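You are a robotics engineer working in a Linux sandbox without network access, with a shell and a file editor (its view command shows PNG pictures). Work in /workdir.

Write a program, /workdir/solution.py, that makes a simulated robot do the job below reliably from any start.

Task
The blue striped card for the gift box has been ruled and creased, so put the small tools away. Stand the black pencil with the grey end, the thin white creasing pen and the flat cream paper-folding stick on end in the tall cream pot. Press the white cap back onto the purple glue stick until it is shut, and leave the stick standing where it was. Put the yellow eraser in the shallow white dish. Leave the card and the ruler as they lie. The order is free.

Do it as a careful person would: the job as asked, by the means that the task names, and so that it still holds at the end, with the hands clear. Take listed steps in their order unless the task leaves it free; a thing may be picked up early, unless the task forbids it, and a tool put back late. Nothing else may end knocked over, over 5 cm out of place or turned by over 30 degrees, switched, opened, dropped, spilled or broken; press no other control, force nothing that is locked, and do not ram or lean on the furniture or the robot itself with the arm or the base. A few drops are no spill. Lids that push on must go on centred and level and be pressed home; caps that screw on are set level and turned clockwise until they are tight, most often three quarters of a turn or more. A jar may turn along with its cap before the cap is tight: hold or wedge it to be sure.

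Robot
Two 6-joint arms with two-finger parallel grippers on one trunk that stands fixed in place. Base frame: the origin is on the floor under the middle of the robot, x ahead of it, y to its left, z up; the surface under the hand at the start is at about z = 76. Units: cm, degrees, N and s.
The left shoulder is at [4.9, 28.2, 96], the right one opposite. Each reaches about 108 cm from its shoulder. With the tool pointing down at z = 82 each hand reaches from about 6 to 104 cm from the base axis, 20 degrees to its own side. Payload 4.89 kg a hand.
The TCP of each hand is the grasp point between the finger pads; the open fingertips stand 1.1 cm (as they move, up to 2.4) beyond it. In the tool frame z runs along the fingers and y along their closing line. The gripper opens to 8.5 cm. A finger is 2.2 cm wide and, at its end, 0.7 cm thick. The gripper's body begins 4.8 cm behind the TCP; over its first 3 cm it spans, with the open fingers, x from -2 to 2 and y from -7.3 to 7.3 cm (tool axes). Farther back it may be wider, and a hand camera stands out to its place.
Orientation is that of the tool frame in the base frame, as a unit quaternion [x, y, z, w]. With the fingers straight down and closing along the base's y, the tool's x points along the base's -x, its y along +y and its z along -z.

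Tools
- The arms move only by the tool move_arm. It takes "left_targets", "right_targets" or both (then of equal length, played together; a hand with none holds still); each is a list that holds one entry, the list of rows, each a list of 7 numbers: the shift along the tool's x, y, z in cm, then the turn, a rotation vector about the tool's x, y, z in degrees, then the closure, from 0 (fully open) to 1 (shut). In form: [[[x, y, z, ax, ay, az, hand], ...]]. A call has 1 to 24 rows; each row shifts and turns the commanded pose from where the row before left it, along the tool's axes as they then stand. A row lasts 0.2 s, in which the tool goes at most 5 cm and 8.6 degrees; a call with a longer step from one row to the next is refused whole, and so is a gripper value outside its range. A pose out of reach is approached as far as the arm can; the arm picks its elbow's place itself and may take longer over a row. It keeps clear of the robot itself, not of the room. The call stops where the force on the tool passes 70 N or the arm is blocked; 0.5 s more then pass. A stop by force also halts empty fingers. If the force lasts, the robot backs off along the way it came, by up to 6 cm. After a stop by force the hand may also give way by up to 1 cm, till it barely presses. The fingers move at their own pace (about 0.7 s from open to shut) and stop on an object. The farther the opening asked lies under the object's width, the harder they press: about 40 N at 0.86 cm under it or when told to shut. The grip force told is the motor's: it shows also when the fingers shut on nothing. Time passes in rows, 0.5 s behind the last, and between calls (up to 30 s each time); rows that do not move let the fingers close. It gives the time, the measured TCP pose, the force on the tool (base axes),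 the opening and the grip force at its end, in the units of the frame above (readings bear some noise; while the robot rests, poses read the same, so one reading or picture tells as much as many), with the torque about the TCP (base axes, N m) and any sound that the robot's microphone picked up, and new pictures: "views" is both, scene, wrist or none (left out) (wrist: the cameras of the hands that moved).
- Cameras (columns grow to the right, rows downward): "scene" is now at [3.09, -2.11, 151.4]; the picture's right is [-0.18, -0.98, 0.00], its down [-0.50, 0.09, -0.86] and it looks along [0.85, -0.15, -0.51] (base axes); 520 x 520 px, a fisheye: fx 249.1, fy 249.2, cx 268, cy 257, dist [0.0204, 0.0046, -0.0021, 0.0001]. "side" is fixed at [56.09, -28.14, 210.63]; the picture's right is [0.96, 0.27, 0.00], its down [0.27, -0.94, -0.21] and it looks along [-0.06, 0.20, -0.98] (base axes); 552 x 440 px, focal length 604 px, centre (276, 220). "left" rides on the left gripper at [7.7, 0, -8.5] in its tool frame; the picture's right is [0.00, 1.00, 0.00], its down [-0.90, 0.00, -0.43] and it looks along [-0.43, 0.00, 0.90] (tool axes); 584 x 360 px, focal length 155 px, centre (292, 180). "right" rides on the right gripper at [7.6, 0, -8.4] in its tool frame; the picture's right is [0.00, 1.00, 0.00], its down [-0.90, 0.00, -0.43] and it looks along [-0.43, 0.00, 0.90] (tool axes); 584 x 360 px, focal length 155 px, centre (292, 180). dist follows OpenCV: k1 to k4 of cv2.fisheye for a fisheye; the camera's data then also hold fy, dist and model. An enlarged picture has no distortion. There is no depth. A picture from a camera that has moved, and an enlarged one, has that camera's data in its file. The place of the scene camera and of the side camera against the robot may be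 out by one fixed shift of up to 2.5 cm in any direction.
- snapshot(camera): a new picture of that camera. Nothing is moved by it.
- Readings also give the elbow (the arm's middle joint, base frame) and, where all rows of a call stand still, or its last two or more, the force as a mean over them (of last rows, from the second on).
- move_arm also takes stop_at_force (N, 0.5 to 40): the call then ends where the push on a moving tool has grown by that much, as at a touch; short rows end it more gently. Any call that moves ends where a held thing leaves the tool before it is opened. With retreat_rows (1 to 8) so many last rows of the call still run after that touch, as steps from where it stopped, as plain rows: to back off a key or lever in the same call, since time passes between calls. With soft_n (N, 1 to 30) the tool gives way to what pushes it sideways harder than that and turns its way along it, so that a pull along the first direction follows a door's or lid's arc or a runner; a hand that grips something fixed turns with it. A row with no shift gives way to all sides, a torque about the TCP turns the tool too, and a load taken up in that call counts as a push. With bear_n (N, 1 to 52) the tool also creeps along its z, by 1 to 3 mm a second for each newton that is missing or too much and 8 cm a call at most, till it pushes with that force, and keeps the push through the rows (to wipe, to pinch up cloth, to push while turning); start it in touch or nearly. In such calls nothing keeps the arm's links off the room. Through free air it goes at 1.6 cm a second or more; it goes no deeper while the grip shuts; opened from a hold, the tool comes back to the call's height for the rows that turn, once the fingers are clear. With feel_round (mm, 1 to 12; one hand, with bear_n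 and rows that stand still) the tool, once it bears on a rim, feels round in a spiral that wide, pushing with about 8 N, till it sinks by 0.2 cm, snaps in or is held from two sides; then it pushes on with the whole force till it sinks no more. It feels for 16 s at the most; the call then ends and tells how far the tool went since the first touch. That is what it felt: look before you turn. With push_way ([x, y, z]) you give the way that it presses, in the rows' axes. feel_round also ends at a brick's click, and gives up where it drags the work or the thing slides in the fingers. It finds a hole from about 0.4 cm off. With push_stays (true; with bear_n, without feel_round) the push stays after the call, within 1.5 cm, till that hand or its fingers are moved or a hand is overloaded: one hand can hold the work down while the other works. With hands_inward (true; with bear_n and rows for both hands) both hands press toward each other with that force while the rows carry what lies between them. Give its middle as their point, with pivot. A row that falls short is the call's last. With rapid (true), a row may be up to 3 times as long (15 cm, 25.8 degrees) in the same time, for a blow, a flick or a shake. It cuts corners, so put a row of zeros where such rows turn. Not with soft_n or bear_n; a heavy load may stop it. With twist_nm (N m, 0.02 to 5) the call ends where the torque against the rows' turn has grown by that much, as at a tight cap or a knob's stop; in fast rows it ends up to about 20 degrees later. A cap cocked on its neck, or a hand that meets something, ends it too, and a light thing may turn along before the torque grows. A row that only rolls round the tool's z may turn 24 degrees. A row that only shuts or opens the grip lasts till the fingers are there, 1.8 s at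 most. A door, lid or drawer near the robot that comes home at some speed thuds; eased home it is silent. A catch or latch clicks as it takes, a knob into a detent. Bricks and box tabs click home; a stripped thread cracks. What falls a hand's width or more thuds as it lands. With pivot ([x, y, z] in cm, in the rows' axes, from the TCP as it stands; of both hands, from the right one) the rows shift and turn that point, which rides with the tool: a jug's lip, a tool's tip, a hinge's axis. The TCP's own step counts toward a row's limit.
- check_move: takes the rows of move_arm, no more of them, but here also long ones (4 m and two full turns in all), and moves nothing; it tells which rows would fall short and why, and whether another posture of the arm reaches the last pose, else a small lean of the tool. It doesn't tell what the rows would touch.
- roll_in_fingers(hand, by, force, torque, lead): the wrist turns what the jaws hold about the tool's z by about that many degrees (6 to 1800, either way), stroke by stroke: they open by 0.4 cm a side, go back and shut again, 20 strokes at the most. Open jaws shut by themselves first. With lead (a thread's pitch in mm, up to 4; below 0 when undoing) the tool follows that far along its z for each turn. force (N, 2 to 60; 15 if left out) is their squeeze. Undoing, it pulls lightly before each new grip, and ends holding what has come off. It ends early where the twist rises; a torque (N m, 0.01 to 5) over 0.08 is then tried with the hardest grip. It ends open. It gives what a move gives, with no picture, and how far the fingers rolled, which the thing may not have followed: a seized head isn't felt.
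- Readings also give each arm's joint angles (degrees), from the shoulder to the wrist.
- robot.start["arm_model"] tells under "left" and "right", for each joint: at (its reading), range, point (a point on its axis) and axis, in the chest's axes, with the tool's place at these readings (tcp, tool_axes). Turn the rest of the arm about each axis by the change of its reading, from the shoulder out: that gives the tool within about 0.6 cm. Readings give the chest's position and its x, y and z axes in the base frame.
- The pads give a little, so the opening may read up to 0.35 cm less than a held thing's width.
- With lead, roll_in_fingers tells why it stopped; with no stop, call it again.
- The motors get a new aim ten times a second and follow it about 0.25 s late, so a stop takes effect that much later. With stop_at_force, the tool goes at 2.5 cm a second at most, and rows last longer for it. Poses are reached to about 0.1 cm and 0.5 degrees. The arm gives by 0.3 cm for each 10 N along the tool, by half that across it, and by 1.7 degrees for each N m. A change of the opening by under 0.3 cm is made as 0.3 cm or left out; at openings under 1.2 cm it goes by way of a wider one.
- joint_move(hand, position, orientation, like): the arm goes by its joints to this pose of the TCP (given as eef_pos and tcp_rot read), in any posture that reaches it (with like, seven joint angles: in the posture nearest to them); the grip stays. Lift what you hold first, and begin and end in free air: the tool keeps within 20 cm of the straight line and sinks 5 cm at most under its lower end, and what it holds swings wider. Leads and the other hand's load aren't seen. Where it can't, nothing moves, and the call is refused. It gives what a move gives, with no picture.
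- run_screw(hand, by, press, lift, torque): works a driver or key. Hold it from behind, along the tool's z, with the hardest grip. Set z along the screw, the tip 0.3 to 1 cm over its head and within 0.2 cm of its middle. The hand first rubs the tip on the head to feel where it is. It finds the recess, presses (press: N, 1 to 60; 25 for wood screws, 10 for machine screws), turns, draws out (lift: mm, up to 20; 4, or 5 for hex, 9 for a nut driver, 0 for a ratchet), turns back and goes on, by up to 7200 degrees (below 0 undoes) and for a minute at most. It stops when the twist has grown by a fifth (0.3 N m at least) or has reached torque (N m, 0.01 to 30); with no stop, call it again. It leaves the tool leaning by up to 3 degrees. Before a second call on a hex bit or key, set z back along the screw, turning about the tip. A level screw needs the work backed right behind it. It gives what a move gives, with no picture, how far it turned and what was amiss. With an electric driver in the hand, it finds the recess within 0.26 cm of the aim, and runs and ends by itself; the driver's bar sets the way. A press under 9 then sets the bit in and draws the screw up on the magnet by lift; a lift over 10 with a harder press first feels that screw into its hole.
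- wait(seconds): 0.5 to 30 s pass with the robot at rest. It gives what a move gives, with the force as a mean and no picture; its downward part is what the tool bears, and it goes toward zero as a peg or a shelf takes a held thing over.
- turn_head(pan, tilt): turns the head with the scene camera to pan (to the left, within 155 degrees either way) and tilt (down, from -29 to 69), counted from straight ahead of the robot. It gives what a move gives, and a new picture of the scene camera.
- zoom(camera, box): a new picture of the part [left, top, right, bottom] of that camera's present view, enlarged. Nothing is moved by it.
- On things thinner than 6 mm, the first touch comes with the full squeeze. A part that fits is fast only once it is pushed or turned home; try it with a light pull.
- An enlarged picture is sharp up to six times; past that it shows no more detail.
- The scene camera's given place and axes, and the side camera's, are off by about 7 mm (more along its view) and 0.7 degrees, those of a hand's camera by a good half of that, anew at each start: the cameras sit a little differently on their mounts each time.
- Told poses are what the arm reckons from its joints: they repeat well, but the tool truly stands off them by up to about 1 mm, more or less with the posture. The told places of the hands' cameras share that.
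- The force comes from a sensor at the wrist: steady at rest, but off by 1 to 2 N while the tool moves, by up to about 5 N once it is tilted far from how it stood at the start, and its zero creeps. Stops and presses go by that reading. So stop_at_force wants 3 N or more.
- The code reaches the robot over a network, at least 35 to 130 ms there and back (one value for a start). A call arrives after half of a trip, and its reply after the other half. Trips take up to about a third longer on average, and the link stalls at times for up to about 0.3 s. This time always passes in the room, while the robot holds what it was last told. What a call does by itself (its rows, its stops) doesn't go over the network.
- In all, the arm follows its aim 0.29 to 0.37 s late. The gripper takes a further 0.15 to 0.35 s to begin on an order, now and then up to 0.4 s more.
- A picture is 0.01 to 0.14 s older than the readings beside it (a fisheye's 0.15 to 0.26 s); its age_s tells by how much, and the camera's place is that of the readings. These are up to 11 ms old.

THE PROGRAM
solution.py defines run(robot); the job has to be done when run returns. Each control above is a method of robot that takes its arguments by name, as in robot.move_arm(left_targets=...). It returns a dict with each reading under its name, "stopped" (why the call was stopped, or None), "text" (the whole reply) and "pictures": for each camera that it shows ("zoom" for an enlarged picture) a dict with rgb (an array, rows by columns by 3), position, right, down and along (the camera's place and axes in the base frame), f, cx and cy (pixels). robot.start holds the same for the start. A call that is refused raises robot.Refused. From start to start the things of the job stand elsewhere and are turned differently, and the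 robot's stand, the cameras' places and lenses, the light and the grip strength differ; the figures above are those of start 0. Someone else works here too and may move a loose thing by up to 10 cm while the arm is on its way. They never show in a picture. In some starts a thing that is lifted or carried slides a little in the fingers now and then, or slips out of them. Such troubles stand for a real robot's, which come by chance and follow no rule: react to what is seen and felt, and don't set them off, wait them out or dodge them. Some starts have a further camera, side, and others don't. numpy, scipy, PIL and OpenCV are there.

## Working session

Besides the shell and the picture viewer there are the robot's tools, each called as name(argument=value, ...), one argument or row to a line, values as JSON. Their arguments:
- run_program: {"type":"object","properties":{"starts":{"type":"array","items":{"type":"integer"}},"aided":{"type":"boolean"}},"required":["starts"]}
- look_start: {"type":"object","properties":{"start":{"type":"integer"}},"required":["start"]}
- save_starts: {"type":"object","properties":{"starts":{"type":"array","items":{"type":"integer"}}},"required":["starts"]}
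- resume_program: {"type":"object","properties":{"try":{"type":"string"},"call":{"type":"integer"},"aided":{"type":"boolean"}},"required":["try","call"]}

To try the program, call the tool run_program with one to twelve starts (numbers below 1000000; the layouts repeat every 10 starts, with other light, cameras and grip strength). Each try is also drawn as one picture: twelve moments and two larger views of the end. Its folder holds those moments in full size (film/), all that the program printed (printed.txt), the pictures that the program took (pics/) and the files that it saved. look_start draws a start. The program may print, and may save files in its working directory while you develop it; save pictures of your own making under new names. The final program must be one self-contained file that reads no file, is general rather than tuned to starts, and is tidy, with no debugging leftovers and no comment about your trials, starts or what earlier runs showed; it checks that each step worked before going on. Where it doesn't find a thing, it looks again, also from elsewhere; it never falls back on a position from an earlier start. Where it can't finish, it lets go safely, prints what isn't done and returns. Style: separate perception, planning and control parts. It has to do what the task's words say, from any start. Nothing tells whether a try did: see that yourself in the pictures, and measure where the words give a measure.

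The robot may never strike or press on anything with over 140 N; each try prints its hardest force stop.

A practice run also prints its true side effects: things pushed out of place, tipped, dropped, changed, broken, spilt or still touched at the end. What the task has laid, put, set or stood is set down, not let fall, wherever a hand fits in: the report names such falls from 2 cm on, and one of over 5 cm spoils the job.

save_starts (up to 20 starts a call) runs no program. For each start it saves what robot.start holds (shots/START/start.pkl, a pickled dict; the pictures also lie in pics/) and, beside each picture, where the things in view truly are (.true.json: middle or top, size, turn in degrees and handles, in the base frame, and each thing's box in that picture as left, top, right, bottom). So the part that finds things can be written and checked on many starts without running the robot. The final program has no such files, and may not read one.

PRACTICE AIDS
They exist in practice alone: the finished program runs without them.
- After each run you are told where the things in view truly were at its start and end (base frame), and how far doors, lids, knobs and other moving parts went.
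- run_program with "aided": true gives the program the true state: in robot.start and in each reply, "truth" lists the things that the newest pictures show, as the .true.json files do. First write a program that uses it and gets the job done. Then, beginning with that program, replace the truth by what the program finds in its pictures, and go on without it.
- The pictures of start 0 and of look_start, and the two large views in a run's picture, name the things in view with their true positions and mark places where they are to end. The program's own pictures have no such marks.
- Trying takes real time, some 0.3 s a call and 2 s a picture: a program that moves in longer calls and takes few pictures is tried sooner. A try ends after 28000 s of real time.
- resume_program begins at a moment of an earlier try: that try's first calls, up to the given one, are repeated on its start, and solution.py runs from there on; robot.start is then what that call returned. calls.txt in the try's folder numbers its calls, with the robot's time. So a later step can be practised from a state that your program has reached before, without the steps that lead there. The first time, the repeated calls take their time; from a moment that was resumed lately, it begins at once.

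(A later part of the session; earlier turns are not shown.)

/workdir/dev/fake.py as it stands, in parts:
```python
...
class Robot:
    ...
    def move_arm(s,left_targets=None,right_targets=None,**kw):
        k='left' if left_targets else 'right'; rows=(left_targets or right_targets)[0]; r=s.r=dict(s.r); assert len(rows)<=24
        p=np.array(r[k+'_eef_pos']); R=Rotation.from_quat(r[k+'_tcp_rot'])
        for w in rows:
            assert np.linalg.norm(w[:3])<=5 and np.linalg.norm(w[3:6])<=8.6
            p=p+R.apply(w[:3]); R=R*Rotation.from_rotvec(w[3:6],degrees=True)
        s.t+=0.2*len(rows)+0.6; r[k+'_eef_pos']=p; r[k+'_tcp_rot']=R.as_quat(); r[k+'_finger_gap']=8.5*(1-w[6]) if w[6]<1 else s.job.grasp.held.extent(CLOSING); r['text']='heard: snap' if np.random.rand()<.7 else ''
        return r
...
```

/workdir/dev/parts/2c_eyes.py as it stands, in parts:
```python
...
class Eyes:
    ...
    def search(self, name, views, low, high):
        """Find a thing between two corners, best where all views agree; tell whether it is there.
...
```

```bash
cd /workdir/dev && cat parts/5_job.py; cat build.sh; ls; cat spy.py | head -150
```

```text
# ----------------------------------------------------------------------------
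# The job
# ----------------------------------------------------------------------------

ROUNDS = 3
ATTEMPTS = 4
SCANS = 2
AS_PLANNED = 0.6
SCAN_SPOTS = grid((50, 82), (-35, 0, 35), [DESK])

# Where in the tool frame a thing's middle is best looked at.
VIEWPOINTS = {"pot": (6.0, 4.5, 16.5), "dish": (4.0, 0, 12.0), "glue stick": (-2.0, 0, 11.0), "desk": (3.0, 0, 25.0)}

# The cap's stages as (aside, height, tilt). It touches the stick's top off centre to feel its height.
# Then it tilts, hooks its low lip over the neck, rights itself and slides down.
CAP_READY = (1.2, 1.5, 0)
CAP_LEVEL = (0.45, 0.55, 0)
CAP_TOUCHING = (0.45, -0.8, 0)
CAP_TILTED = (0.5, 0.4, 20)
HOOKING = [(0.5, -0.2, 20), (-0.2, -0.2, 20), (-0.2, -0.2, 10), (-0.2, -0.2, 0), (-0.1, -0.7, 0), (0.0, -1.1, 0)]
CAP_PRESSED = (0.0, -CAP_TRAVEL - 0.75, 0)
SEATED = 0.45


def tries(failure, count=6):
    """Count the turns of a loop that breaks off as soon as one of them works."""
    yield from range(count)
    raise Setback(failure)


class Job:
    """Runs the steps, checks each of them and mends what went wrong."""

    def __init__(self, robot):
        self.world = World()
        self.arms = {side: Arm(robot, side) for side in REST}
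        self.eyes = Eyes(robot, self.world, self.arms)
        self.planner = Planner(self.world, self.arms)
        self.grasp = None
        self.scans = 0

    def run(self):
        """Do the job; tell the names of the things that are not where they belong."""
        steps = {"cap": self.shut_glue, "eraser": self.put_in_dish, **dict.fromkeys(RODS, self.stand_in_pot)}
        self.rest_both()
        self.eyes.calibrate()
        self.take_stock()
        for _ in range(ROUNDS):
            if self.undone():
                for name in self.undone():
                    self.persist(steps[name], name)
                self.eyes.illusions.clear()
                self.take_stock()
        return self.undone()

    def undone(self):
        return [name for name in HOMES if not self.world.done(name)]

    def persist(self, step, name):
        for _ in range(ATTEMPTS):
            if self.world.done(name) or {name, HOMES[name]} & set(self.world.missing()):
                return
            try:
                self.grasp = None
                try:
                    step(name)
                except NoGrasp:
                    self.bring_out(name)
            except Setback as setback:
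                print(f"Setback with the {name}: {setback}.")
                self.recover()

    # Moving about and looking

    def go(self, arm, goal, watch=None):
        """Travel to a goal; tell whether the watched thing and the tall ones near it are where they were planned."""
        self.rest(next(other for other in self.arms.values() if other is not arm))
        if arm.held is None and not self.planner.path(arm.hand, goal):
            self.rest(arm)
        path = self.planner.path(arm.hand, goal)
        if not path:
            raise Setback(f"the {arm.side} arm has no clear path")
        for stretch in [path[:-1], path[-1:]] if watch and path[-2][2] - goal[2] > 5.0 else [path]:
            arm.travel(stretch)
            if watch and self.anything_moved(arm, watch):
                return False
        return True

    def anything_moved(self, arm, *watched):
        near = [name for name, thing in self.world.things.items()
                if name in STANDING and np.linalg.norm((thing.centre - arm.position)[:2]) < 2 * STRAY]
        return max([self.eyes.track(name) for name in dict.fromkeys([*near, *watched])], default=0.0) > AS_PLANNED

    def rest(self, arm):
        """Bring a hand to its place above the desk, from where it sees all of it."""
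        if self.planner.at_rest(arm.side):
            return
        path = self.planner.path(arm.hand, REST[arm.side])
        with suppress(Setback):
            arm.travel(path or [at_height(arm.pose, max(arm.pose[2], DESK + 28.0))])
        if not self.planner.at_rest(arm.side):
            arm.swing_to(REST[arm.side])

    def rest_both(self):
        for arm in sorted(self.arms.values(), key=lambda arm: arm.pose[2]):
            self.rest(arm)
            arm.set_gap(FULL_GAP)

    def take_stock(self):
        """Survey the desk, and look for what is missing where it belongs and then from lower down."""
        self.rest_both()
        self.eyes.survey()
        for home in {HOMES[name] for name in HOMES if name in {*self.world.missing(), *self.world.unchecked}}:
            with suppress(Setback):
                self.inspect(home, self.arms)
        self.scans += bool(self.world.missing())
        for spot in SCAN_SPOTS:
            if self.world.missing() and self.scans <= SCANS:
                with suppress(Setback):
                    side, pose = self.planner.viewpoint(self.arms, VIEWPOINTS["desk"], spot, pitches=[15])
                    self.go(self.arms[side], pose)
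                    self.eyes.scan(self.arms[side], spot, 24.0)

    def inspect(self, home, sides):
        """Measure the pot, the dish or the glue stick from above, with what is in it or on it."""
        for _ in tries(f"the {home} does not stay put"):
            thing = self.world[home]
            side, pose = self.planner.viewpoint(sides, VIEWPOINTS[home], thing.centre, in_view=thing)
            arm = self.arms[side]
            self.go(arm, pose)
            if self.eyes.measure(arm, home) < 2.5:
                break
        seen = self.eyes.contents(arm, home)
        for name in [name for name in self.world.unchecked if HOMES[name] == home]:
            self.world.things.pop(name, None)
        return seen

    # Taking and leaving things

    def pick(self, name, onward):
        """Take a thing with the hand and the grasp that suit the options that onward(grasp) lists."""
        for _ in tries(f"the {name} does not stay put"):
            grasp = self.grasp = self.planner.best_grasp(self.world[name], onward)
            arm = self.arms[grasp.side]
            arm.closure = 1 - grasp.gap / FULL_GAP
            if self.go(arm, shifted(grasp.pose, HOVER * UP), name) and self.eyes.measure(arm, name) < AS_PLANNED:
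                break
        thing = self.world[name]
        pose = adjusted(grasp, thing)
        if arm.move(shifted(pose, (HOVER - 1.0) * UP), shifted(pose, 0.4 * UP), step=0.5, touch=4.0):
            raise Setback(f"the fingers met something above the {name}")
        if name in RODS:
            arm.move(shifted(pose, -0.6 * UP), step=0.12, touch=3.0)
            arm.move(shifted(arm.pose, 0.08 * UP))
        else:
            arm.move(pose, step=0.2, touch=4.0)
        arm.set_gap(0.0)
        if not EMPTY_GAP < arm.gap < thing.extent(arm.axes[:, 1]) + 0.45:
            arm.set_gap(grasp.gap)
            raise Setback(f"the fingers did not close on the {name}")
        arm.held = self.world.things.pop(name).in_tool(arm.position, arm.axes)
        arm.move(shifted(arm.pose, 3.0 * UP), step=1.0)
        self.check_held(arm)
        self.anything_moved(arm, *set(STANDING) & set(self.world.things))
        return arm

    def check_held(self, arm, look=True):
        if arm.gap < EMPTY_GAP:
            raise Setback(f"the {arm.held.name} is no longer in the hand")
        if look and arm.held.name != "eraser":
            self.eyes.measure_held(arm)

    @staticmethod
    def lower(arm, pose):
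        """Lower the load until it touches down; tell how far above the pose it did."""
        if not arm.move(shifted(pose, 1.0 * UP), step=0.5, touch=3.5):
            arm.move(shifted(pose, -0.6 * UP), step=0.15, touch=3.0)
        return arm.position[2] - pose[2]

    def leave(self, arm, play, retreat):
        """Open the fingers and draw the hand back."""
        self.world.place(arm.load)
        self.world.unchecked.add(arm.held.name)
        arm.release(play)
        arm.move(shifted(arm.pose, retreat), step=0.8)

    def confirm(self, arm, name):
        """See that a thing is where it belongs: from where the hand is, else from above."""
        if name not in self.eyes.contents(arm, HOMES[name]) and name not in self.inspect(HOMES[name], [arm.side]):
            raise Setback(f"the {name} does not show at the {HOMES[name]}")

    def recover(self):
        """Put back what a hand still holds, and see how things stand."""
        if self.grasp is not None:
            self.planner.failed_grasps.append(self.grasp)
        for arm in self.arms.values():
            if arm.held is not None:
                with suppress(Setback):
                    arm.set_gap(0.0)
                    self.check_held(arm, look=False)
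                    with suppress(Setback):
                        self.go(arm, shifted(self.grasp.pose, HOVER * UP))
                    self.lower(arm, at_height(arm.pose, self.grasp.pose[2]))
                arm.release(1.0)
        self.take_stock()

    # The steps

    def bring_out(self, name):
        """Move a thing to an open place; a cap on its side or upside down gets a quarter turn on the way."""
        def places(hand):
            return self.planner.open_places(hand.side, hand.held, hand.pose[4] * (-1 if name == "cap" else 1))

        arm = self.pick(name, places)
        above = self.planner.first_reachable(arm.hand, places(arm.hand)).pose
        self.go(arm, above)
        if self.lower(arm, shifted(above, -HOVER * UP)) > 1.0:
            raise Setback(f"the {name} met something above the desk")
        self.leave(arm, 1.2, HOVER * UP)
        self.eyes.measure(arm, name)

    def stand_in_pot(self, name):
        def ways(hand):
            return self.planner.insertions(hand.side, hand.held, pot, blocked)

        pot, blocked = self.world["pot"], []
        if name in self.inspect("pot", [self.planner.best_grasp(self.world[name], ways).side]):
            return
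        pot = self.world["pot"]
        arm = self.pick(name, ways)
        for _ in tries(f"the {name} does not go down into the pot"):
            if pot.distance(self.world["pot"]) > AS_PLANNED:
                self.inspect("pot", [arm.side])
                pot = self.world["pot"]
            _, above, way = self.planner.first_reachable(arm.hand, ways(arm.hand))
            if not self.go(arm, above, "pot"):
                continue
            self.check_held(arm)
            pose_at = partial(insertion_pose, arm.held, pot, way)
            if not arm.move(pose_at(POT_ENTRY - 1.0), pose_at(POT_FLOOR + 0.9), step=0.4, touch=3.0):
                arm.move(pose_at(POT_FLOOR - 1.0), step=0.15, touch=3.0)
            self.check_held(arm, look=False)
            if self.eyes.track("pot") < 1.5:
                if arm.position[2] < pose_at(POT_FLOOR + 1.3)[2]:
                    break
                blocked.append(way)
            arm.move(pose_at(POT_ENTRY), step=1.0)
        self.leave(arm, 0.8, -4.0 * arm.axes[:, 2])
        self.confirm(arm, name)

    def put_in_dish(self, name):
        def ways(hand):
            def way_down(yaw):
                pose = laying_pose(hand.held, self.world["dish"].foot + DISH_FLOOR * UP, yaw)
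                return [shifted(pose, rise * UP) for rise in (DISH_ENTRY, 0)]

            return self.planner.headings(hand.side, way_down, hand.held.extent(CLOSING) + 1.0, [name])

        arm = self.pick(name, ways)
        for _ in tries(f"the {name} does not go down into the dish"):
            above = self.planner.first_reachable(arm.hand, ways(arm.hand)).pose
            if self.go(arm, above, "dish"):
                self.check_held(arm)
                if self.lower(arm, shifted(above, -DISH_ENTRY * UP)) < 1.5 and self.eyes.track("dish") < 2.0:
                    break
                arm.move(above, step=1.5)
        self.leave(arm, 0.9, 6.0 * UP)
        self.confirm(arm, name)

    def shut_glue(self, name):
        if self.world.cap_depth() > SEATED:
            self.press_cap(self.arms)
        elif self.world[name].upright:
            self.fit_cap()
        else:
            self.bring_out(name)

    def fit_cap(self):
        def ways(hand):
            def stages(yaw):
                return [capping_pose(hand.held, stick, yaw, *stage) for stage in (CAP_READY, *HOOKING, CAP_PRESSED)]

            stick = self.world["glue stick"]
            return self.planner.headings(hand.side, stages, 4.0, ["cap", "glue stick"], stick)

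        arm = self.pick("cap", ways)
        for _ in tries("the cap does not go onto the glue stick"):
            above = self.planner.first_reachable(arm.hand, ways(arm.hand)).pose
            if self.go(arm, above, "glue stick"):
                self.check_held(arm)
                if self.eyes.measure(arm, "glue stick") < AS_PLANNED:
                    depth = self.hook_cap(arm)
                    if depth > SEATED and self.eyes.track("glue stick") < 1.5:
                        break
                    arm.move(at_height(arm.pose, above[2]), step=0.3)
        arm.move(shifted(arm.pose, (depth + CAP_PRESSED[1]) * UP), step=0.1, rest=2)
        snapped = arm.heard("snap")
        arm.move(shifted(arm.pose, 0.5 * UP), step=0.3)
        self.leave(arm, 2.0, HOVER * UP)
        self.confirm(arm, "cap")
        if not snapped and self.world.cap_depth() > SEATED:
            self.press_cap([arm.side])

    def hook_cap(self, arm):
        """Work the held cap over the stick's neck; tell how deep it sits, if it sits level."""
        stick, yaw = self.world["glue stick"], arm.pose[3]
        arm.move(capping_pose(arm.held, stick, yaw, *CAP_LEVEL), step=0.5)
        if not arm.move(capping_pose(arm.held, stick, yaw, *CAP_TOUCHING), step=0.08, touch=3.0):
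            return 0.0
        stick = replace(stick, centre=stick.centre + (arm.load.foot - stick.top) * UP)
        pose_at = partial(capping_pose, arm.held, stick, yaw)
        arm.move(pose_at(*CAP_LEVEL), pose_at(*CAP_TILTED), step=0.3, turn=4.0)
        arm.feel_along([pose_at(*stage) for stage in HOOKING])
        self.check_held(arm)
        return (stick.top - arm.load.foot)[2] if arm.load.axis[2] > 0.98 else 0.0

    def press_cap(self, sides):
        """Press a seated cap home with the shut fingertips."""
        for _ in tries("the glue stick does not stay put"):
            stick = self.world["glue stick"]
            side, pose = self.planner.viewpoint(sides, (0, 0, FINGERTIP + HOVER), stick.top, [0], stick)
            arm = self.arms[side]
            if self.go(arm, pose, "glue stick") and self.eyes.measure(arm, "glue stick") < AS_PLANNED:
                break
        pose = shifted(pose, self.world["glue stick"].top - stick.top)
        arm.set_gap(0.0)
        arm.move(shifted(pose, -1.5 * UP))
        arm.move(shifted(pose, -(HOVER + 0.6) * UP), step=0.12, touch=28.0)
        arm.move(pose, step=0.5)
        arm.set_gap(FULL_GAP / 2)
        self.confirm(arm, "cap")


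def run(robot):
    job = Job(robot)
    try:
        job.run()
    except Setback as setback:
        print(f"Giving up: {setback}.")
    with suppress(Setback):
        job.rest_both()
    for name in job.undone():
        print(f"Not done: the {name} is not {'home on' if name == 'cap' else 'in'} the {HOMES[name]}.")
#!/bin/bash
cd /workdir
cat dev/parts/{0_head,1_things,2a_camera,2b_shapes,2c_eyes,3_planning,4_control,5_job}.py > solution.py
cp solution.py dev/clean.py
for x in "$@"; do cat dev/$x.py >> solution.py; done
a.png
b.png
build.sh
clean.py
colplot.py
cols.py
cols2.pkl
cols2.py
common.py
core.py
core0.py
data.py
e_desk.pkl
e_desk.py
e_held.py
e_survey.pkl
ed.py
f1.txt
f2.txt
fac.pkl
fac.py
fake.py
fault.py
lg.sh
lib0.py
m_scene.png
m_side.png
mont.py
mounts.pkl
mounts.py
old_truth.py
ov.py
pads.py
padtune.py
parts
parts_v1
parts_v2
rect.py
rep.py
show.py
spy.py
t1.py
t2.py
t_cap.py
t_cap2.py
t_check.py
t_fs.py
t_fs2.py
t_fs3.py
t_held.py
t_pot.py
t_stick.py
t_survey.py
tune.py
v.py


import pickle, time, traceback, functools
NAMES={'graphite pencil':'pencil','creasing pen':'pen','paper burnisher':'folding stick','eraser':'eraser','glue stick cap':'cap','glue stick':'glue stick','brush pot':'pot','bead dish':'dish'}
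np.set_printoptions(precision=2,suppress=True,linewidth=200)
class Spy:
    def __init__(s,robot):
        s.r=robot; s.start=robot.start; s.Refused=robot.Refused; s.T={}; s.fresh=set(); s.log=[]; s.note(robot.start); s.last=robot.start; s.n=0; s.stack=[]
    def note(s,r):
        for t in r.get('truth',[]):
            if t['name'] in NAMES: s.T[NAMES[t['name']]]=t; s.fresh.add(NAMES[t['name']])
    def say(s,*a): print(f"{s.n:4d} {s.last.get('clock',0):6.1f}",' '*len(s.stack),*a)
    def __getattr__(s,k):
        def f(**kw):
            r=getattr(s.r,k)(**kw); s.n+=1
            if 'left_eef_pos' in r: s.last=r; s.fresh=set()
            s.note(r)
            if 'heard' in r['text']: s.say('HEARD',[l for l in r['text'].splitlines() if 'heard' in l])
            if r.get('stopped'):
                side='left' if 'left_targets' in kw else 'right'
                s.say('stop:',r['stopped'][:60],np.array(r[side+'_eef_pos']),np.array(r[side+'_wrist_force']))
            if k=='joint_move': s.say('JOINT MOVE')
            return r
        return f
    def err(s,t):
        if t is None or t.name not in s.T: return ''
        e=t.centre-s.T[t.name]['centre']
        return f"err{'' if t.name in s.fresh else '(stale)'} {e}"+(' BIGERR' if np.linalg.norm(e)>1.5 and t.name in s.fresh else '')
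SPY=None
def show(v):
    if isinstance(v,Arm): return v.side
    if isinstance(v,Thing): return f"<{v.name} {v.centre} {v.axis} {SPY.err(v)}>"
    if isinstance(v,Match): return f"{v.score:.2f} {show(v.thing)}"
    if isinstance(v,(float,np.floating)): return f"{v:.2f}"
    if isinstance(v,Grasp): return f"{v.side} {v.pose} gap {v.gap:.1f}"
    if isinstance(v,np.ndarray): return str(v) if v.size<8 else ''
    if isinstance(v,(str,bool,np.bool_,int,Insertion)) or v is None: return str(v)
    if isinstance(v,list) and all(isinstance(x,str) for x in v): return str(v)
    return ''
def traced(f,enter=False,args=True):
    @functools.wraps(f)
    def g(*a,**k):
        head=f.__name__+' '+(' '.join(filter(None,map(show,a))) if args else '')
        if enter: SPY.say(head)
        SPY.stack.append((f.__name__,*[x for x in a if isinstance(x,str)])); t=time.process_time()
        try: r=f(*a,**k)
        finally: SPY.stack.pop()
        if not enter: SPY.say(head,'->',show(r),f"({time.process_time()-t:.1f}s)")
        return r
    return g
for n in 'take_stock inspect pick leave confirm recover bring_out stand_in_pot put_in_dish fit_cap press_cap go'.split(): setattr(Job,n,traced(getattr(Job,n),True))
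for n in 'track measure contents scan search'.split(): setattr(Eyes,n,traced(getattr(Eyes,n)))
Job.hook_cap=traced(Job.hook_cap); Eyes.find_near=traced(Eyes.find_near,args=False); Planner.best_grasp=traced(Planner.best_grasp,args=False)
for n in 'fit_in_hand fit_on_stick search_pot desk_corner colour_cast mount_error'.split(): globals()[n]=traced(globals()[n],args=False)
_sd=search_desk
def search_desk(view,name,*a,**k):
    r=_sd(view,name,*a,**k)
    if SPY.stack[-1][0]!='find_near':
        r2=sorted(r,key=lambda m:-m.score); SPY.say('best',show(best_match(r)),'next',[round(float(m.score),2) for m in r2[1:] if m.thing.distance(r2[0].thing)>2][:1])
    return r
_look=Camera.look
def look(c,*a,**k):
    v=_look(c,*a,**k); arm=c.arm; R=SPY
    R.log.append(dict(tag=R.stack[-1] if R.stack else ('calib',),side=arm.side,png=cv2.imencode('.jpg',v.rgb,[cv2.IMWRITE_JPEG_QUALITY,98,cv2.IMWRITE_JPEG_SAMPLING_FACTOR,cv2.IMWRITE_JPEG_SAMPLING_FACTOR_444])[1],lens=vars(v.lens),cast=v.cast,blockers=c.blockers() if k.get('past_hand',True) else (),truth=dict(R.T),fresh=set(R.fresh),call=R.n,clock=R.last['clock'],
        tool=(arm.position,arm.axes,arm.gap),held=arm.held and vars(arm.held),corner=R.job.world.corner,clutter=R.job.world.clutter.astype('f2'),world={n:vars(t) for n,t in R.job.world.things.items()}))
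    return v
Camera.look=look
_init=Job.__init__
def init(s,robot): _init(s,robot); robot.job=s
Job.__init__=init
_run=run
def run(robot):
    global SPY
    SPY=Spy(robot)
    try: _run(SPY)
    except Exception: print('CRASH',traceback.format_exc())
    SPY.say('END cpu',round(time.process_time()))
    pickle.dump(dict(start=SPY.start,log=SPY.log),open('log.pkl','wb'))
    print(' '*2600)
```

```bash
cd /workdir/dev && cp -r parts parts_v3 && cat lg.sh rep.py ed.py v.py common.py fac.py; cat e_desk.py
```

```text
#!/bin/bash
# lg.sh RUN_START from to [grep -E pattern]
f=/workdir/runs/${1/_/_start}/printed.txt
awk -v a=$2 -v b=$3 '{if ($1+0>0) n=$1} n>=a && n<=b' $f | grep -E "${4:-.}" | sed -E 's/ +/ /g; s/\([0-9.]+s\)//; s/\[0\. 0\. 1\.\] //; s/stopped in row//; s/ hand\): the force on the tool changed/)/; s/\[ /[/g; s/ \]/]/g' | cut -c1-150
# short report on runs: setbacks, accepted big errors, stops
import sys,glob,re
for d in sorted(glob.glob(f'/workdir/runs/{sys.argv[1]}*')):
    L=open(d+'/printed.txt').read().splitlines(); out=[]; last=''
    for l in L:
        m=re.match(r'\s*(\d+)\s+([\d.]+)\s+(.*)',l)
        if not m:
            if l.strip(): out.append(f'@{last} '+l.strip()[:150])
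            continue
        last,t,s=m.groups()
        if s.startswith(('bring_out','press_cap','JOINT','scan')): out.append(f'@{last} '+s[:24])
        if s.startswith('hook_cap'): out.append(f'@{last} hook '+s.split()[3])
        if s.startswith('fit_on_stick'): out.append('on '+s.split()[2]+' z'+s.split(']')[0].split()[-1])
        if s.startswith('HEARD'): out.append(f'@{last} '+s[15:-2])
        k=re.match(r'(track|measure) (.*) -> ([\d.]+|inf)',s)
        if k and float(k[3])>1.5: out.append(f'@{last} {k[1]} {k[2]} {k[3]}')
        k=re.match(r'(find_near|fit_in_hand|search_pot|fit_on_stick)\s+-> ([\d.]+) <([a-z ]+) .*err \[(.*?)\]',s)
        if k:
            e=sum(float(v)**2 for v in k[4].split())**.5; sc=float(k[2])
            if k[1]=='fit_in_hand' and (sc<.45 or e>.5) or k[1]=='find_near' and sc>.42 and e>1.5 or k[1]=='search_pot' and sc>.56 and e>2.5: out.append(f'@{last} [{k[1]} {k[3]} {sc} e{e:.1f}]')
        if s.startswith('END'): out.append(f'T={t} {s[4:]}')
    print(d.split('/')[-1],'|',' | '.join(out))
def sub(part,old,new,count=1):
    import glob
    f=glob.glob(f'/workdir/dev/parts/{part}_*.py')[0]; s=open(f).read()
    assert s.count(old)==count,(part,s.count(old),old)
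    open(f,'w').write(s.replace(old,new))
def between(part,a,b,new):
    import glob
    f=glob.glob(f'/workdir/dev/parts/{part}_*.py')[0]; s=open(f).read()
    assert s.count(a)==1,(part,s.count(a),a); i=s.index(a); j=s.index(b,i+len(a)) if b else len(s)
    open(f,'w').write(s[:i]+new+s[j:])
# v.py RUN_START:call[r] ... : show logged views with the world as known after them (r: raw)
from core import *
ims=[];lab=[];C={}
for arg in sys.argv[1:]:
    r,c=arg.split(':'); a,b=r.split('_'); L=C[r]=C.get(r) or next(logs(f'{a}_start{b}'))[1]; raw=c.endswith('r'); c=int(c.strip('r'))
    i=[k for k,e in enumerate(L['log']) if e['call']>=c][0]; e=L['log'][i]; nx=L['log'][min(i+1,len(L['log'])-1)]
    v=view_of(e); im=v.rgb.copy()
    if not raw:
        for n,t in nx['world'].items(): draw(v,Thing(**t),im)
        if nx['held'] and e['held']: draw(v,Thing(**nx['held']).in_base(*e['tool'][:2]),im,(0,255,255))
    ims.append(im); lab.append(f"{b}:{e['call']} {e['side']} {' '.join(e['tag'])}")
n=len(ims); cols=1 if n==1 else 2 if n<=4 else 3
montage(ims,cols,min(1300//cols,max(700,ims[0].shape[1])),labels=lab,h=None if n==1 else int(1300//cols*.617))
import pickle, json, glob, numpy as np
def load(i):
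    s=pickle.load(open(f'/workdir/shots/{i}/start.pkl','rb'))
    T={}
    for f in sorted(glob.glob(f'/workdir/shots/{i}/pics/*.true.json')):
        for t in json.load(open(f))['things']:
            T[(t['name'],tuple(t['centre']))]=t
    return s,list(T.values())
import cv2
def logs(pat='01[1-9]*'):
    for d in sorted(glob.glob(f'/workdir/runs/{pat}')):
        try: L=pickle.load(open(d+'/log.pkl','rb'))
        except Exception: continue
        for i,e in enumerate(L['log']): e['id']=d.split('/')[-1].replace('start','')+f':{i}'
        yield d.split('/')[-1],L
def rgb(e): return cv2.imdecode(e['png'],1)
def entry(id):
    r,i=id.split(':'); a,b=r.split('_')
    L=next(logs(f'{a}_start{b}'))[1]; return L['log'][int(i)],L
def montage(ims,cols,w,out='/workdir/dev/a.png',labels=None,h=None):
    h=h or int(w*ims[0].shape[0]/ims[0].shape[1]); M=np.zeros((-(-len(ims)//cols)*h,cols*w,3),np.uint8)
    for k,im in enumerate(ims):
        sc=min(w/im.shape[1],h/im.shape[0])
        im=cv2.resize(im,(int(im.shape[1]*sc),int(im.shape[0]*sc)),interpolation=cv2.INTER_AREA if sc<1 else cv2.INTER_CUBIC)
        if labels: cv2.putText(im,labels[k],(3,12),0,0.42,(0,0,0),3);cv2.putText(im,labels[k],(3,12),0,0.42,(255,255,0),1)
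        M[k//cols*h:k//cols*h+im.shape[0],k%cols*w:k%cols*w+im.shape[1]]=im
    cv2.imwrite(out,M[...,::-1])
# factors of the true things in all desk views -> fac.pkl (with raw colours of the samples)
from data import *
def f(run,L):
    seen=set(); ex=lambda p:True; S0=[e for e in L['log'] if e['kind']=='survey'][:2]
    for e in L['log']:
        if e['kind'] not in('measure','track') and not any(e is s for s in S0): continue
        key=(e['tag'],*e['tool'][0].round().astype(int)//4)
        if key in seen: continue
        seen.add(key); v=None; w=true_world(e,L)
        for n in (SIZES if e['kind']=='survey' else [e['tag'][1]]):
            if n not in w.things or e['held'] and e['held']['name']==n: continue
            t=w[n]; T=e['truth'][n]
            if T['foot_top_z'][0]>76.15 or n=='cap' and T['tilt']>10: continue
            v=v or V(e); P=np.linspace(t.foot,t.top,9)
            if unit(v.lens.position-t.centre)[2]<.42 or not (v.pixels(P)[2]&v.past(w.screens(n),P)).all(): continue
            m=fit_on_desk(v,t,0.4); t=m.thing; S=SHAPES[n]; cols={}
            for col,sm in S.patches.items():
                pts,a,b=S.place(sm,t[None],v.lens.position); s=np.where(sm[:,4],b,a)
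                if s.any(): rc=v.pixels(pts[s])[:2]; cols[col]=(colour_match(v.tints[rc],col).mean() if 0 else v.colour_match(pts[s],col)[0].mean(),np.median(v.tints[rc],0),np.median(v.rgb[rc],0))
            rc=v.pixels(t.surroundings(1.2))[:2]
            yield dict(id=e['id'],side=e['side'],kind=e['kind'],n=n,score=m.score,edge=S.edge_scores(v,t[None],FINE,ex,0.6,())[0],colour=S.colour_scores(v,t[None],ex,())[0],contrast=np.mean(S.contrast_scores(v,t[None])),cols=cols,cast=v.cast,around=np.median(v.rgb[rc],0),err=np.linalg.norm(t.centre-T['centre']))
R=over(f,sys.argv[1]); pickle.dump(R,open('fac.pkl','wb'))
for k in('survey','track','measure'):
    for n in SIZES:
        r=[x for x in R if x['kind']==k and x['n']==n]
        if r: print(k,n,len(r),*[f"{q} {np.percentile([x[q] for x in r],(0,5,50))}" for q in('score','edge','colour')],f"con {min(x['contrast'] for x in r):.2f}")
from data import *
KINDS=sys.argv[2].split(','); NM=sys.argv[3].split(',') if len(sys.argv)>3 else list(SIZES)
def f(run,L):
    S=[e for e in L['log'] if e['kind']=='survey']; keep=S[:2]+S[-2:]; seen=set()
    for e in L['log']:
        if e['kind'] not in KINDS or e['kind']=='survey' and not any(e is k for k in keep): continue
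        key=(e['tag'],*e['tool'][0].round(-0).astype(int)//3)
        if e['kind']!='survey' and key in seen: continue
        seen.add(key); v=None; w=true_world(e,L)
        for n in (SIZES if e['kind']=='survey' else [e['tag'][1]]):
            if n not in NM or n not in w.things or e['held'] and e['held']['name']==n: continue
            t=w[n]; lying=e['truth'][n]['foot_top_z'][0]<76.8 and t.centre[2]<81
            if e['kind']!='survey' and not lying: continue
            v=v or V(e); sc=w.screens(n); r={'survey':200,'track':STRAY,'measure':2.5}[e['kind']]
            c=Thing(**e['world'][n]).centre if e['kind']!='survey' else t.centre
            M=search_desk(v,n,w.resting_spots(c-r,c+r,GRID,n),least=0.8,screens=sc)
            tol=1.0+2*v.lens.doubt(t.centre)
            ok=[lying and np.linalg.norm(m.thing.centre-t.centre)<tol for m in M]
            T=best_match(m for m,o in zip(M,ok) if o); F=best_match(m for m,o in zip(M,ok) if not o)
            there=fit_on_desk(v,t,0.5,screens=sc) if lying else Match(-1,None)
            d=v.lens.position-t.centre; el=np.degrees(np.arcsin(unit(d)[2]))
            vis=v.pixels(np.linspace(t.foot,t.top,9))[2].mean()
            yield dict(id=e['id'],side=e['side'],kind=e['kind'],n=n,lying=lying,T=T,F=F,there=there,el=el,vis=vis,t=t,dist=np.linalg.norm(d),doubt=v.lens.doubt(t.centre))
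R=over(f,sys.argv[1]); pickle.dump(R,open('e_desk.pkl','wb'))
for k in KINDS:
    for n in NM:
        r=[x for x in R if x['kind']==k and x['n']==n and x['el']>25]; g=[x for x in r if x['lying'] and x['vis']>.95]
        if not g: continue
        fl=sorted(r,key=lambda x:-x['F'].score)[:2]; lo=sorted(g,key=lambda x:x['T'].score)[:2]
        flip=sum(x['T'].score>.42 and x['T'].thing.axis@x['t'].axis<.9 for x in g)
        print(k,n,len(g),'T',np.percentile([x['T'].score for x in g],(2,10,50)),'F',np.percentile([x['F'].score for x in r],(50,90,98)),'flip',flip,'lo',*[f"{x['id'][1:]} {x['T'].score:.2f}" for x in lo],'hi',*[f"{x['id'][1:]} {x['F'].score:.2f}/{x['T'].score:.2f}" for x in fl])
```

```bash
cd /workdir/dev && ./lg.sh 019_206 175 215 "." ; ls ../runs/ | tail -20; ls ../runs/019*206*; sed -n 185,202p ../runs/019*206*/calls.txt | cut -c1-400
```

```text
 175 277.6 find_near -> 0.10 <pot [53.9 13.22 80.5] err [0. 0.92 0.]> 
 175 277.6 track pot -> 0.00 
 175 277.6 leave left 0.80 [-3.17 -1.79 1.67]
 177 281.7 confirm left pen
 178 281.7 search_pot -> 0.84 <folding stick [54.92 13.03 82.88] [-0.37 -0.21 -0.9] err [0.22 0.03 -0.02]> 
 178 281.7 search_pot -> 0.42 <pen [54.91 11.3 83.06] [-0.2 -0.14 -0.97] err [-0.39 -0.1 0.46]> 
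 178 281.7 search_pot -> 0.12 <pencil [52.1 11.7 84.08] [0.05 -0.07 1.] err [-17.8 -4.2 7.68] BIGERR> 
 178 281.7 search_pot -> 0.10 <pencil [52.4 11.15 84.1] [0.02 -0.02 -1.] err [-17.5 -4.75 7.7] BIGERR> 
 178 281.7 contents left pot -> ['folding stick', 'pen'] 
 178 281.7 stand_in_pot pencil
 178 281.7 best_grasp -> left [71.6 11.05 78.77 -75.17 20.] gap 2.6 
 178 281.7 inspect pot ['left']
 178 281.7 go left [61.43 11.55 97. 30. 0.]
 180 293.6 find_near -> 0.56 <pot [53.94 12.45 80.5] err [0.04 0.15 0.]> 
 180 293.6 measure left pot -> 0.04 
 181 293.6 search_pot -> 0.75 <folding stick [54.95 13.36 82.99] [-0.36 -0.2 -0.91] err [0.25 0.36 0.09]> 
 181 293.6 search_pot -> 0.89 <pen [55.26 11.6 82.66] [-0.36 -0.23 -0.91] err [-0.04 0.2 0.06]> 
 181 293.6 search_pot -> 0.42 <pencil [55.02 11.07 83.99] [0.19 0.07 0.98] err [-14.88 -4.83 7.59] BIGERR> 
 181 293.6 search_pot -> 0.38 <pencil [55. 11.04 84.02] [-0.18 -0.06 -0.98] err [-14.9 -4.86 7.62] BIGERR> 
 181 293.6 contents left pot -> ['folding stick', 'pen'] 
 181 293.6 pick pencil
 181 293.6 best_grasp -> left [71.6 11.05 78.77 -75.17 20.] gap 2.6 
 181 293.6 go left [71.6 11.05 82.77 -75.17 20.] pencil
 184 307.5 find_near -> 0.81 <pot [53.77 12.52 80.5] err [-0.13 0.22 0.]> 
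 184 307.5 track pot -> 0.19 
 185 307.5 find_near -> 0.88 <pencil [69.95 16.01 76.36] [-0.26 0.96 0.] err [0.05 0.11 -0.04]> 
 185 307.5 track pencil -> 0.84 
 185 307.5 best_grasp -> left [71.52 10.27 78.77 -74.67 20.] gap 2.6 
 185 307.5 go left [71.52 10.27 82.77 -74.67 20.] pencil
 187 314.1 find_near -> 0.75 <pot [53.77 12.39 80.5] err [-0.13 0.09 0.]> 
 187 314.1 track pot -> 0.14 
 188 314.1 find_near -> 0.38 <dish [55.92 -8.3 77.85] err [-0.08 0.1 -0.05]> 
 189 314.1 find_near -> 0.57 <dish [56.01 -7.67 77.85] err [0.01 0.73 -0.05]> 
 189 314.1 track dish -> 0.00 
 190 314.1 find_near -> 0.88 <pencil [70. 15.95 76.36] [-0.26 0.96 0.] err [0.1 0.05 -0.04]> 
 190 314.1 track pencil -> 0.07 
 191 314.1 find_near -> 0.89 <pencil [70.01 15.95 76.36] [-0.26 0.96 0.] err [0.11 0.05 -0.04]> 
 191 314.1 measure left pencil -> 0.02 
 193 322.2 stop:  6 (left) [71.51 10.15 78.82] [-1. 1.4 0.8]
 195 324.6 stop:  1 (left hand): the force on the tool passed i [71.58 10.12 79.38] [-1.4 1.7 1.2]
Setback with the pencil: the left arm stopped:  1 (left hand): the force on the tool passed its limit at 70 N (the readings are from after the stop); 
 195 324.6 recover 
 195 324.6 take_stock 
 196 325.6 stop:  3 (left hand): the held thing left the tool; [71.54 10.13 85.36] [-1. 1.4 0.5]
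 197 328.0 JOINT MOVE
 211 331.2 desk_corner -> [31.5 -60.] 
 211 331.2 best 0.74 <pot [53.7 12.39 80.5] err [-0.2 0.09 0.]> next [0.1]
 211 331.2 best 0.76 <pot [53.96 13.21 80.5] err [0.06 0.91 0.]> next [0.22]
 211 331.2 search pot [31.5 -60.] [104. 60.] -> True 
 211 331.2 best 0.66 <dish [55.55 -8.2 77.85] err [-0.45 0.2 -0.05]> next []
 211 331.2 best 0.58 <dish [56.11 -7.67 77.85] err [0.11 0.73 -0.05]> next []
 211 331.2 search dish [31.5 -60.] [104. 60.] -> True 
 211 331.2 best 0.72 <glue stick [36.58 14.99 79.7] err [-0.22 0.19 0.]> next [0.32]
 211 331.2 best 0.71 <glue stick [36.74 15.84 79.7] err [-0.06 1.04 0.]> next [0.21]
 211 331.2 search glue stick [31.5 -60.] [104. 60.] -> True 
 211 331.2 best 0.48 <cap [52.16 10.8 77.13] [-0.73 -0.69 0.] err(stale) [15.36 -4. -5.97]> next [0.41]
 211 331.2 best 0.49 <cap [64.15 -28.44 77.13] [-0.1 1. 0.] err(stale) [27.35 -43.24 -5.97]> next [0.45]
 211 331.2 search cap [31.5 -60.] [104. 60.] -> False 
 211 331.2 best 0.59 <eraser [55.29 -8.23 77.15] [-0.28 -0.96 0.] err [-0.41 0.07 -0.05]> next [0.46]
 211 331.2 best 0.57 <eraser [55.69 -7.61 77.15] [-0.26 -0.97 0.] err [-0.01 0.69 -0.05]> next [0.44]
 211 331.2 search eraser [31.5 -60.] [104. 60.] -> False 
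 211 331.2 best 0.20 <folding stick [65.68 9.07 76.3] [-0.93 0.37 0.] err [10.98 -3.93 -6.6] BIGERR> next [0.18]
 211 331.2 best 0.22 <folding stick [60.59 23.5 76.3] [-0.6 -0.8 0.] err [5.89 10.5 -6.6] BIGERR> next [0.2]
 211 331.2 search folding stick [31.5 -60.] [104. 60.] -> False 
 211 331.2 best 0.19 <pen [95.25 -12.93 76.5] [-0.58 0.82 0.] err [39.95 -24.33 -6.1] BIGERR> next [0.19]
 211 331.2 best 0.21 <pen [61.76 22.43 76.5] [-0.53 -0.85 0.] err [6.46 11.03 -6.1] BIGERR> next [0.15]
 211 331.2 search pen [31.5 -60.] [104. 60.] -> False 
 211 331.2 best 0.72 <pencil [69.77 15.9 76.36] [-0.26 0.97 0.] err [-0.23 0. -0.04]> next [0.63]
 211 331.2 best 0.78 <pencil [70.18 16.87 76.36] [-0.25 0.97 0.] err [0.18 0.97 -0.04]> next [0.58]
 211 331.2 search pencil [31.5 -60.] [104. 60.] -> True 
 211 331.2 stand_in_pot pencil
 211 331.2 best_grasp -> left [68.63 21.01 78.77 105.31 20.] gap 2.6 
 211 331.2 inspect pot ['left']
 211 331.2 go left [59.77 7.89 97. 0. 0.]
 214 366.4 find_near -> 0.61 <pot [53.98 12.45 80.5] err [0.08 0.15 0.]> 
 214 366.4 measure left pot -> 0.22 
 215 366.4 search_pot -> 0.81 <folding stick [54.82 13.16 82.75] [-0.4 -0.23 -0.89] err [0.12 0.16 -0.15]> 
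 215 366.4 search_pot -> 0.90 <pen [55.63 11.87 82.85] [-0.29 -0.16 -0.94] err [0.33 0.47 0.25]> 
 215 366.4 search_pot -> 0.50 <pencil [54.62 10.05 84.06] [0.11 0.06 0.99] err [-15.38 -5.85 7.66] BIGERR> 
 215 366.4 search_pot -> 0.42 <pencil [54.72 10.12 84.03] [-0.13 -0.06 -0.99] err [-15.28 -5.78 7.63] BIGERR> 
 215 366.4 contents left pot -> ['folding stick', 'pen'] 
 215 366.4 pick pencil
 215 366.4 best_grasp -> left [68.63 21.01 78.77 105.31 20.] gap 2.6 
 215 366.4 go left [68.63 21.01 82.77 105.31 20.] pencil
016_start137
016_start138
017_start141
017_start144
017_start147
018_start141
018_start147
018_start148
019_start147
019_start200
019_start201
019_start202
019_start203
019_start204
019_start205
019_start206
019_start207
019_start208
019_start209
019_start215
calls.txt
film
film.png
log.pkl
pics
printed.txt
solution.py
185 308.2 s zoom
186 314.1 s move_arm
187 314.2 s zoom
188 314.8 s zoom
189 315.2 s zoom
190 315.6 s zoom
191 316.9 s zoom
192 320.4 s move_arm
193 322.2 s move_arm
194 323.1 s move_arm
195 324.6 s move_arm
196 325.6 s move_arm
197 328.0 s joint_move
198 329.3 s move_arm
199 331.2 s move_arm
200 331.2 s zoom
201 331.3 s zoom
202 331.4 s zoom
```

```bash
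cd /workdir/dev && python - <<'EOF'
import glob,re,pickle,numpy as np
for d in sorted(glob.glob('/workdir/runs/01[4-9]*')):
    L=open(d+'/printed.txt').read().splitlines(); out=[]
    for i,l in enumerate(L):
        m=re.search(r'measure (left|right) (pencil|pen|folding stick) ->',l)
        if m and 'stop:' in L[i+1]:
            g=[x for x in L[:i] if 'best_grasp' in x][-1]; g=[float(v) for v in re.search(r'\[(.*?)\]',g)[1].split()]
            s=L[i+1]; row=re.search(r'row (\d+)',s)[1]; z=float(re.search(r'\[(.*?)\]',s)[1].split()[2])
            out.append(f"{m[2][:6]} p{g[4]:.0f} r{row} {z-g[2]:+.2f}")
    print(d.split('/')[-1],' | '.join(out))
EOF
python v.py 019_206:191r
```

```text
014_start121 foldin p20 r9 -0.26 | pen p20 r7 -0.18 | pen p20 r9 -0.18 | pencil p20 r7 -0.03
014_start122 foldin p20 r9 -0.23 | pencil p20 r7 -0.08 | pen p20 r8 -0.17
014_start123 foldin p20 r9 -0.23 | pen p20 r8 -0.15 | pencil p20 r8 -0.10
014_start124 foldin p20 r9 -0.39 | pen p20 r9 -0.31 | pencil p20 r9 -0.22
014_start125 foldin p20 r8 -0.21 | foldin p20 r8 -0.23 | foldin p20 r7 -0.24 | foldin p20 r8 -0.23 | pencil p20 r6 -0.04 | pencil p20 r3 +3.68
014_start126 foldin p20 r9 -0.22 | pen p20 r7 -0.13 | pencil p20 r7 -0.03
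014_start127 foldin p20 r9 -0.25 | pen p20 r8 -0.17 | pencil p20 r8 -0.16
014_start128 foldin p20 r9 -0.27 | pen p20 r8 -0.19 | pencil p20 r7 -0.07
014_start129 foldin p20 r8 -0.20 | pen p20 r8 -0.11 | pencil p20 r6 -0.02
015_start121 foldin p20 r9 -0.26 | pen p20 r8 -0.18 | pencil p20 r7 +0.00
015_start122 foldin p20 r7 -0.25 | pen p20 r9 -0.19 | pencil p20 r7 -0.07
015_start124 foldin p20 r9 -0.32 | pen p20 r9 -0.28 | pencil p20 r9 -0.22 | pencil p0 r8 -0.11 | pencil p20 r9 -0.26
015_start125 foldin p12 r8 -0.19 | pen p20 r7 -0.08 | pencil p20 r7 +0.01
015_start129 pen p20 r8 -0.17 | pencil p20 r7 -0.07
015_start130 foldin p20 r8 -0.25 | pen p20 r8 -0.14
016_start129 foldin p20 r9 -0.21 | pen p20 r7 -0.09 | pencil p20 r6 +0.00
016_start130 foldin p20 r9 -0.26 | foldin p20 r8 -0.26 | pen p20 r8 -0.15 | pencil p20 r7 -0.11
016_start133 foldin p20 r9 -0.24 | pen p20 r8 -0.15 | pencil p12 r8 -0.14
016_start136 foldin p20 r8 -0.22 | pen p20 r7 -0.14 | pencil p20 r7 +0.01
016_start137 foldin p20 r9 -0.27 | pen p20 r7 -0.18 | pencil p20 r8 -0.08
016_start138 foldin p20 r9 -0.23 | pen p20 r8 -0.16 | pencil p20 r6 -0.04
017_start141 
017_start144 
017_start147 
018_start141 
018_start147 
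018_start148 
019_start147 foldin p20 r8 -0.26 | pencil p20 r8 -0.12
019_start200 foldin p20 r9 -0.28 | pen p20 r8 -0.13 | pencil p20 r8 -0.12
019_start201 foldin p20 r8 -0.27 | foldin p20 r9 -0.26 | pen p20 r8 -0.20 | pencil p20 r7 -0.01 | pencil p20 r8 -0.17
019_start202 foldin p20 r8 -0.22 | pen p20 r7 -0.15 | pencil p20 r7 -0.08
019_start203 foldin p20 r8 -0.24 | pen p20 r7 -0.13 | pencil p20 r7 -0.13
019_start204 foldin p20 r9 -0.24 | pen p20 r8 -0.15 | pencil p20 r7 -0.06
019_start205 foldin p12 r9 -0.28 | pen p20 r8 -0.20 | pencil p20 r8 -0.10
019_start206 foldin p20 r9 -0.25 | pen p20 r7 -0.04 | pencil p20 r6 +0.05 | pencil p20 r7 -0.01
019_start207 foldin p20 r8 -0.20 | pen p20 r7 -0.11 | pencil p20 r7 -0.09
019_start208 foldin p20 r9 -0.32 | pen p20 r9 -0.24 | pencil p20 r6 -0.04
019_start209 foldin p20 r9 -0.24 | pen p20 r7 -0.18 | pencil p20 r6 -0.06
019_start215 foldin p12 r9 -0.26 | pen p20 r9 -0.15 | pencil p20 r8 -0.05
```

View /workdir/dev/a.png

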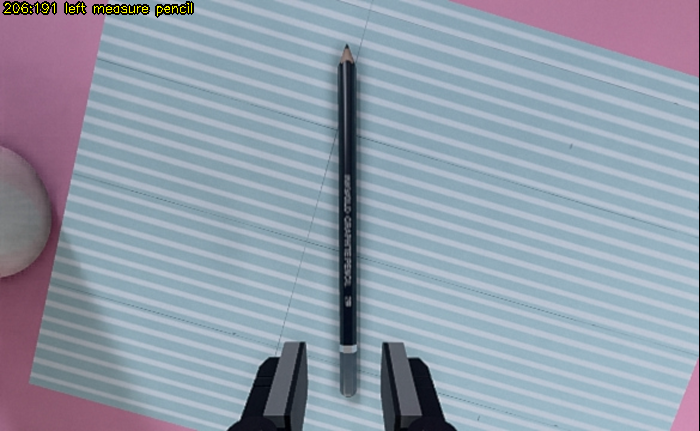

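```bash
cd /workdir && cat > solution.py <<'EOF'
import numpy as np
from scipy.spatial.transform import Rotation
def run(robot):
    def p(tag,r): print(tag,r['left_eef_pos'],r['left_wrist_force'],r['left_torque'],r['left_finger_gap'],r['left_grip_force'],r.get('stopped'),[t['centre'] for t in r.get('truth',[]) if 'pencil' in t['name']])
    r=robot.start; p('start',r)
    A=Rotation.from_quat(r['left_tcp_rot']).as_matrix()
    for gap in (2.6,2.0,1.4,0.9,0.5,0.0):
        r=robot.move_arm(left_targets=[[[0,0,0,0,0,0,1-gap/8.5]]*3]); p(gap,r)
    up=(np.array([0,0,1.0])@A).tolist()
    r=robot.move_arm(left_targets=[[up+[0,0,0,1]]*3],views='wrist'); p('up',r)
EOF
```

```text
(no output)
```

resume_program(
  try="019_start206",
  call=194,
  aided=true,
)

```text
start 206: the program ran to its end; ended at 334 s after 7 calls; force stops 0; side effects: graphite pencil is still touched; picture: runs/020_start206/film.png
truly, at the start (base frame, cm): graphite pencil middle [69.9, 15.9, 76.4], turned 106.0 degrees; brush pot middle [53.9, 12.3, 80.5], turned 102.0 degrees; creasing pen middle [69.6, -15.8, 76.5], turned 40.0 degrees; paper burnisher middle [73.7, -2.6, 76.3], turned -36.0 degrees; glue stick middle [37.2, 14.9, 79.7], turned 36.0 degrees; eraser middle [84.1, -32.0, 76.5], turned -101.0 degrees; bead dish middle [56.0, -8.4, 77.9], turned 3.0 degrees; glue stick cap middle [43.0, 5.0, 77.2], turned -90.0 degrees; bonbon charm middle [65.4, 34.0, 76.3], turned -117.0 degrees; striped card middle [72.5, 15.4, 76.0], its own corners [[57.5, 26.4, 76.0], [57.3, 5.0, 76.0], [87.0, 4.6, 76.0], [87.2, 26.1, 76.0]], 100% lying open; gift tag middle [62.0, -31.0, 76.0], its own corners [[57.2, -28.4, 76.0], [57.8, -34.4, 76.0], [66.7, -33.6, 76.0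], [66.2, -27.6, 76.0]], 100% lying open
truly, at the end (base frame, cm): graphite pencil middle [69.8, 15.9, 79.3], turned 105.0 degrees; brush pot middle [53.9, 12.3, 80.5], turned 102.0 degrees; creasing pen middle [55.3, 11.4, 82.6], turned -148.0 degrees; paper burnisher middle [54.7, 13.0, 82.9], turned -148.0 degrees; glue stick middle [36.8, 14.8, 79.7], turned 40.0 degrees; eraser middle [55.7, -8.3, 77.2], turned -105.0 degrees; bead dish middle [56.0, -8.4, 77.9], turned 3.0 degrees; striped card middle [72.5, 15.4, 76.0], its own corners [[57.5, 26.4, 76.0], [57.3, 5.0, 76.0], [87.0, 4.6, 76.0], [87.2, 26.1, 76.0]], 100% lying open; starfish charm middle [84.0, -1.4, 76.4], turned -90.0 degrees; bonbon charm middle [84.3, -6.0, 76.3], turned -144.0 degrees; ribbon middle [92.6, 14.5, 76.1], its own corners [[90.5, 30.8, 76.4], [91.6, -1.7, 76.2], [93.4, -1.8, 76.2], [92.2, 30.7, 76.1]], 100% lying open; bonbon charm middle [65.4, 34.0, 76.3], turned -117.0 degrees; glue stick cap middle [36.8, 14.8, 83.1], turned -95.0 degrees; navy pencil middle [87.8, 40.6, 76.3], turned -151.0 degrees; coloured pencil middle [89.6, 39.8, 76.3], turned -151.0 degrees; magenta pencil middle [91.0, 38.9, 76.3], turned -151.0 degrees
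start [71.51, 10.18, 78.93] [-0.6, 1.4, 0.3] [-0.2, -0.13, -0.01] 2.56 0.0 None [[69.9, 15.9, 76.4], [87.8, 40.6, 76.3], [89.6, 39.8, 76.3], [91.0, 38.9, 76.3]]
2.6 [71.51, 10.18, 78.93] [-0.7, 1.4, 0.1] [-0.19, -0.14, -0.02] 2.56 0.0 None [[69.9, 15.9, 76.4], [87.8, 40.6, 76.3], [89.6, 39.8, 76.3], [91.0, 38.9, 76.3]]
2.0 [71.51, 10.18, 78.93] [-0.6, 1.4, 0.0] [-0.19, -0.13, -0.01] 1.95 0.0 None [[69.9, 15.9, 76.4], [87.8, 40.6, 76.3], [89.6, 39.8, 76.3], [91.0, 38.9, 76.3]]
1.4 [71.51, 10.18, 78.93] [-0.9, 1.4, 0.4] [-0.2, -0.17, -0.03] 1.36 0.1 None [[69.9, 15.9, 76.4], [87.8, 40.6, 76.3], [89.6, 39.8, 76.3], [91.0, 38.9, 76.3]]
0.9 [71.51, 10.18, 78.93] [-0.8, 1.3, 0.1] [-0.18, -0.14, -0.02] 0.92 0.0 None [[69.9, 15.9, 76.4], [87.8, 40.6, 76.3], [89.6, 39.8, 76.3], [91.0, 38.9, 76.3]]
0.5 [71.49, 10.17, 79.03] [-1.0, -0.1, 3.0] [-0.16, -0.16, -0.04] 0.71 29.2 None [[69.9, 15.9, 76.4], [87.8, 40.6, 76.3], [89.6, 39.8, 76.3], [91.0, 38.9, 76.3]]
0.0 [71.49, 10.19, 79.03] [-0.6, 0.9, 3.1] [-0.21, -0.1, -0.01] 0.71 29.2 None [[69.9, 15.9, 76.4], [87.8, 40.6, 76.3], [89.6, 39.8, 76.3], [91.0, 38.9, 76.3]]
up [71.48, 10.19, 81.93] [-0.9, 1.5, 0.2] [-0.21, -0.16, -0.05] 0.71 29.2 None [[69.8, 15.9, 79.3], [87.8, 40.6, 76.3], [89.6, 39.8, 76.3], [91.0, 38.9, 76.3]]
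```

```bash
cd /workdir && sed -i 's/(2.6,2.0,1.4,0.9,0.5,0.0)/(0.0,0.0)/' solution.py
```

```text
(no output)
```

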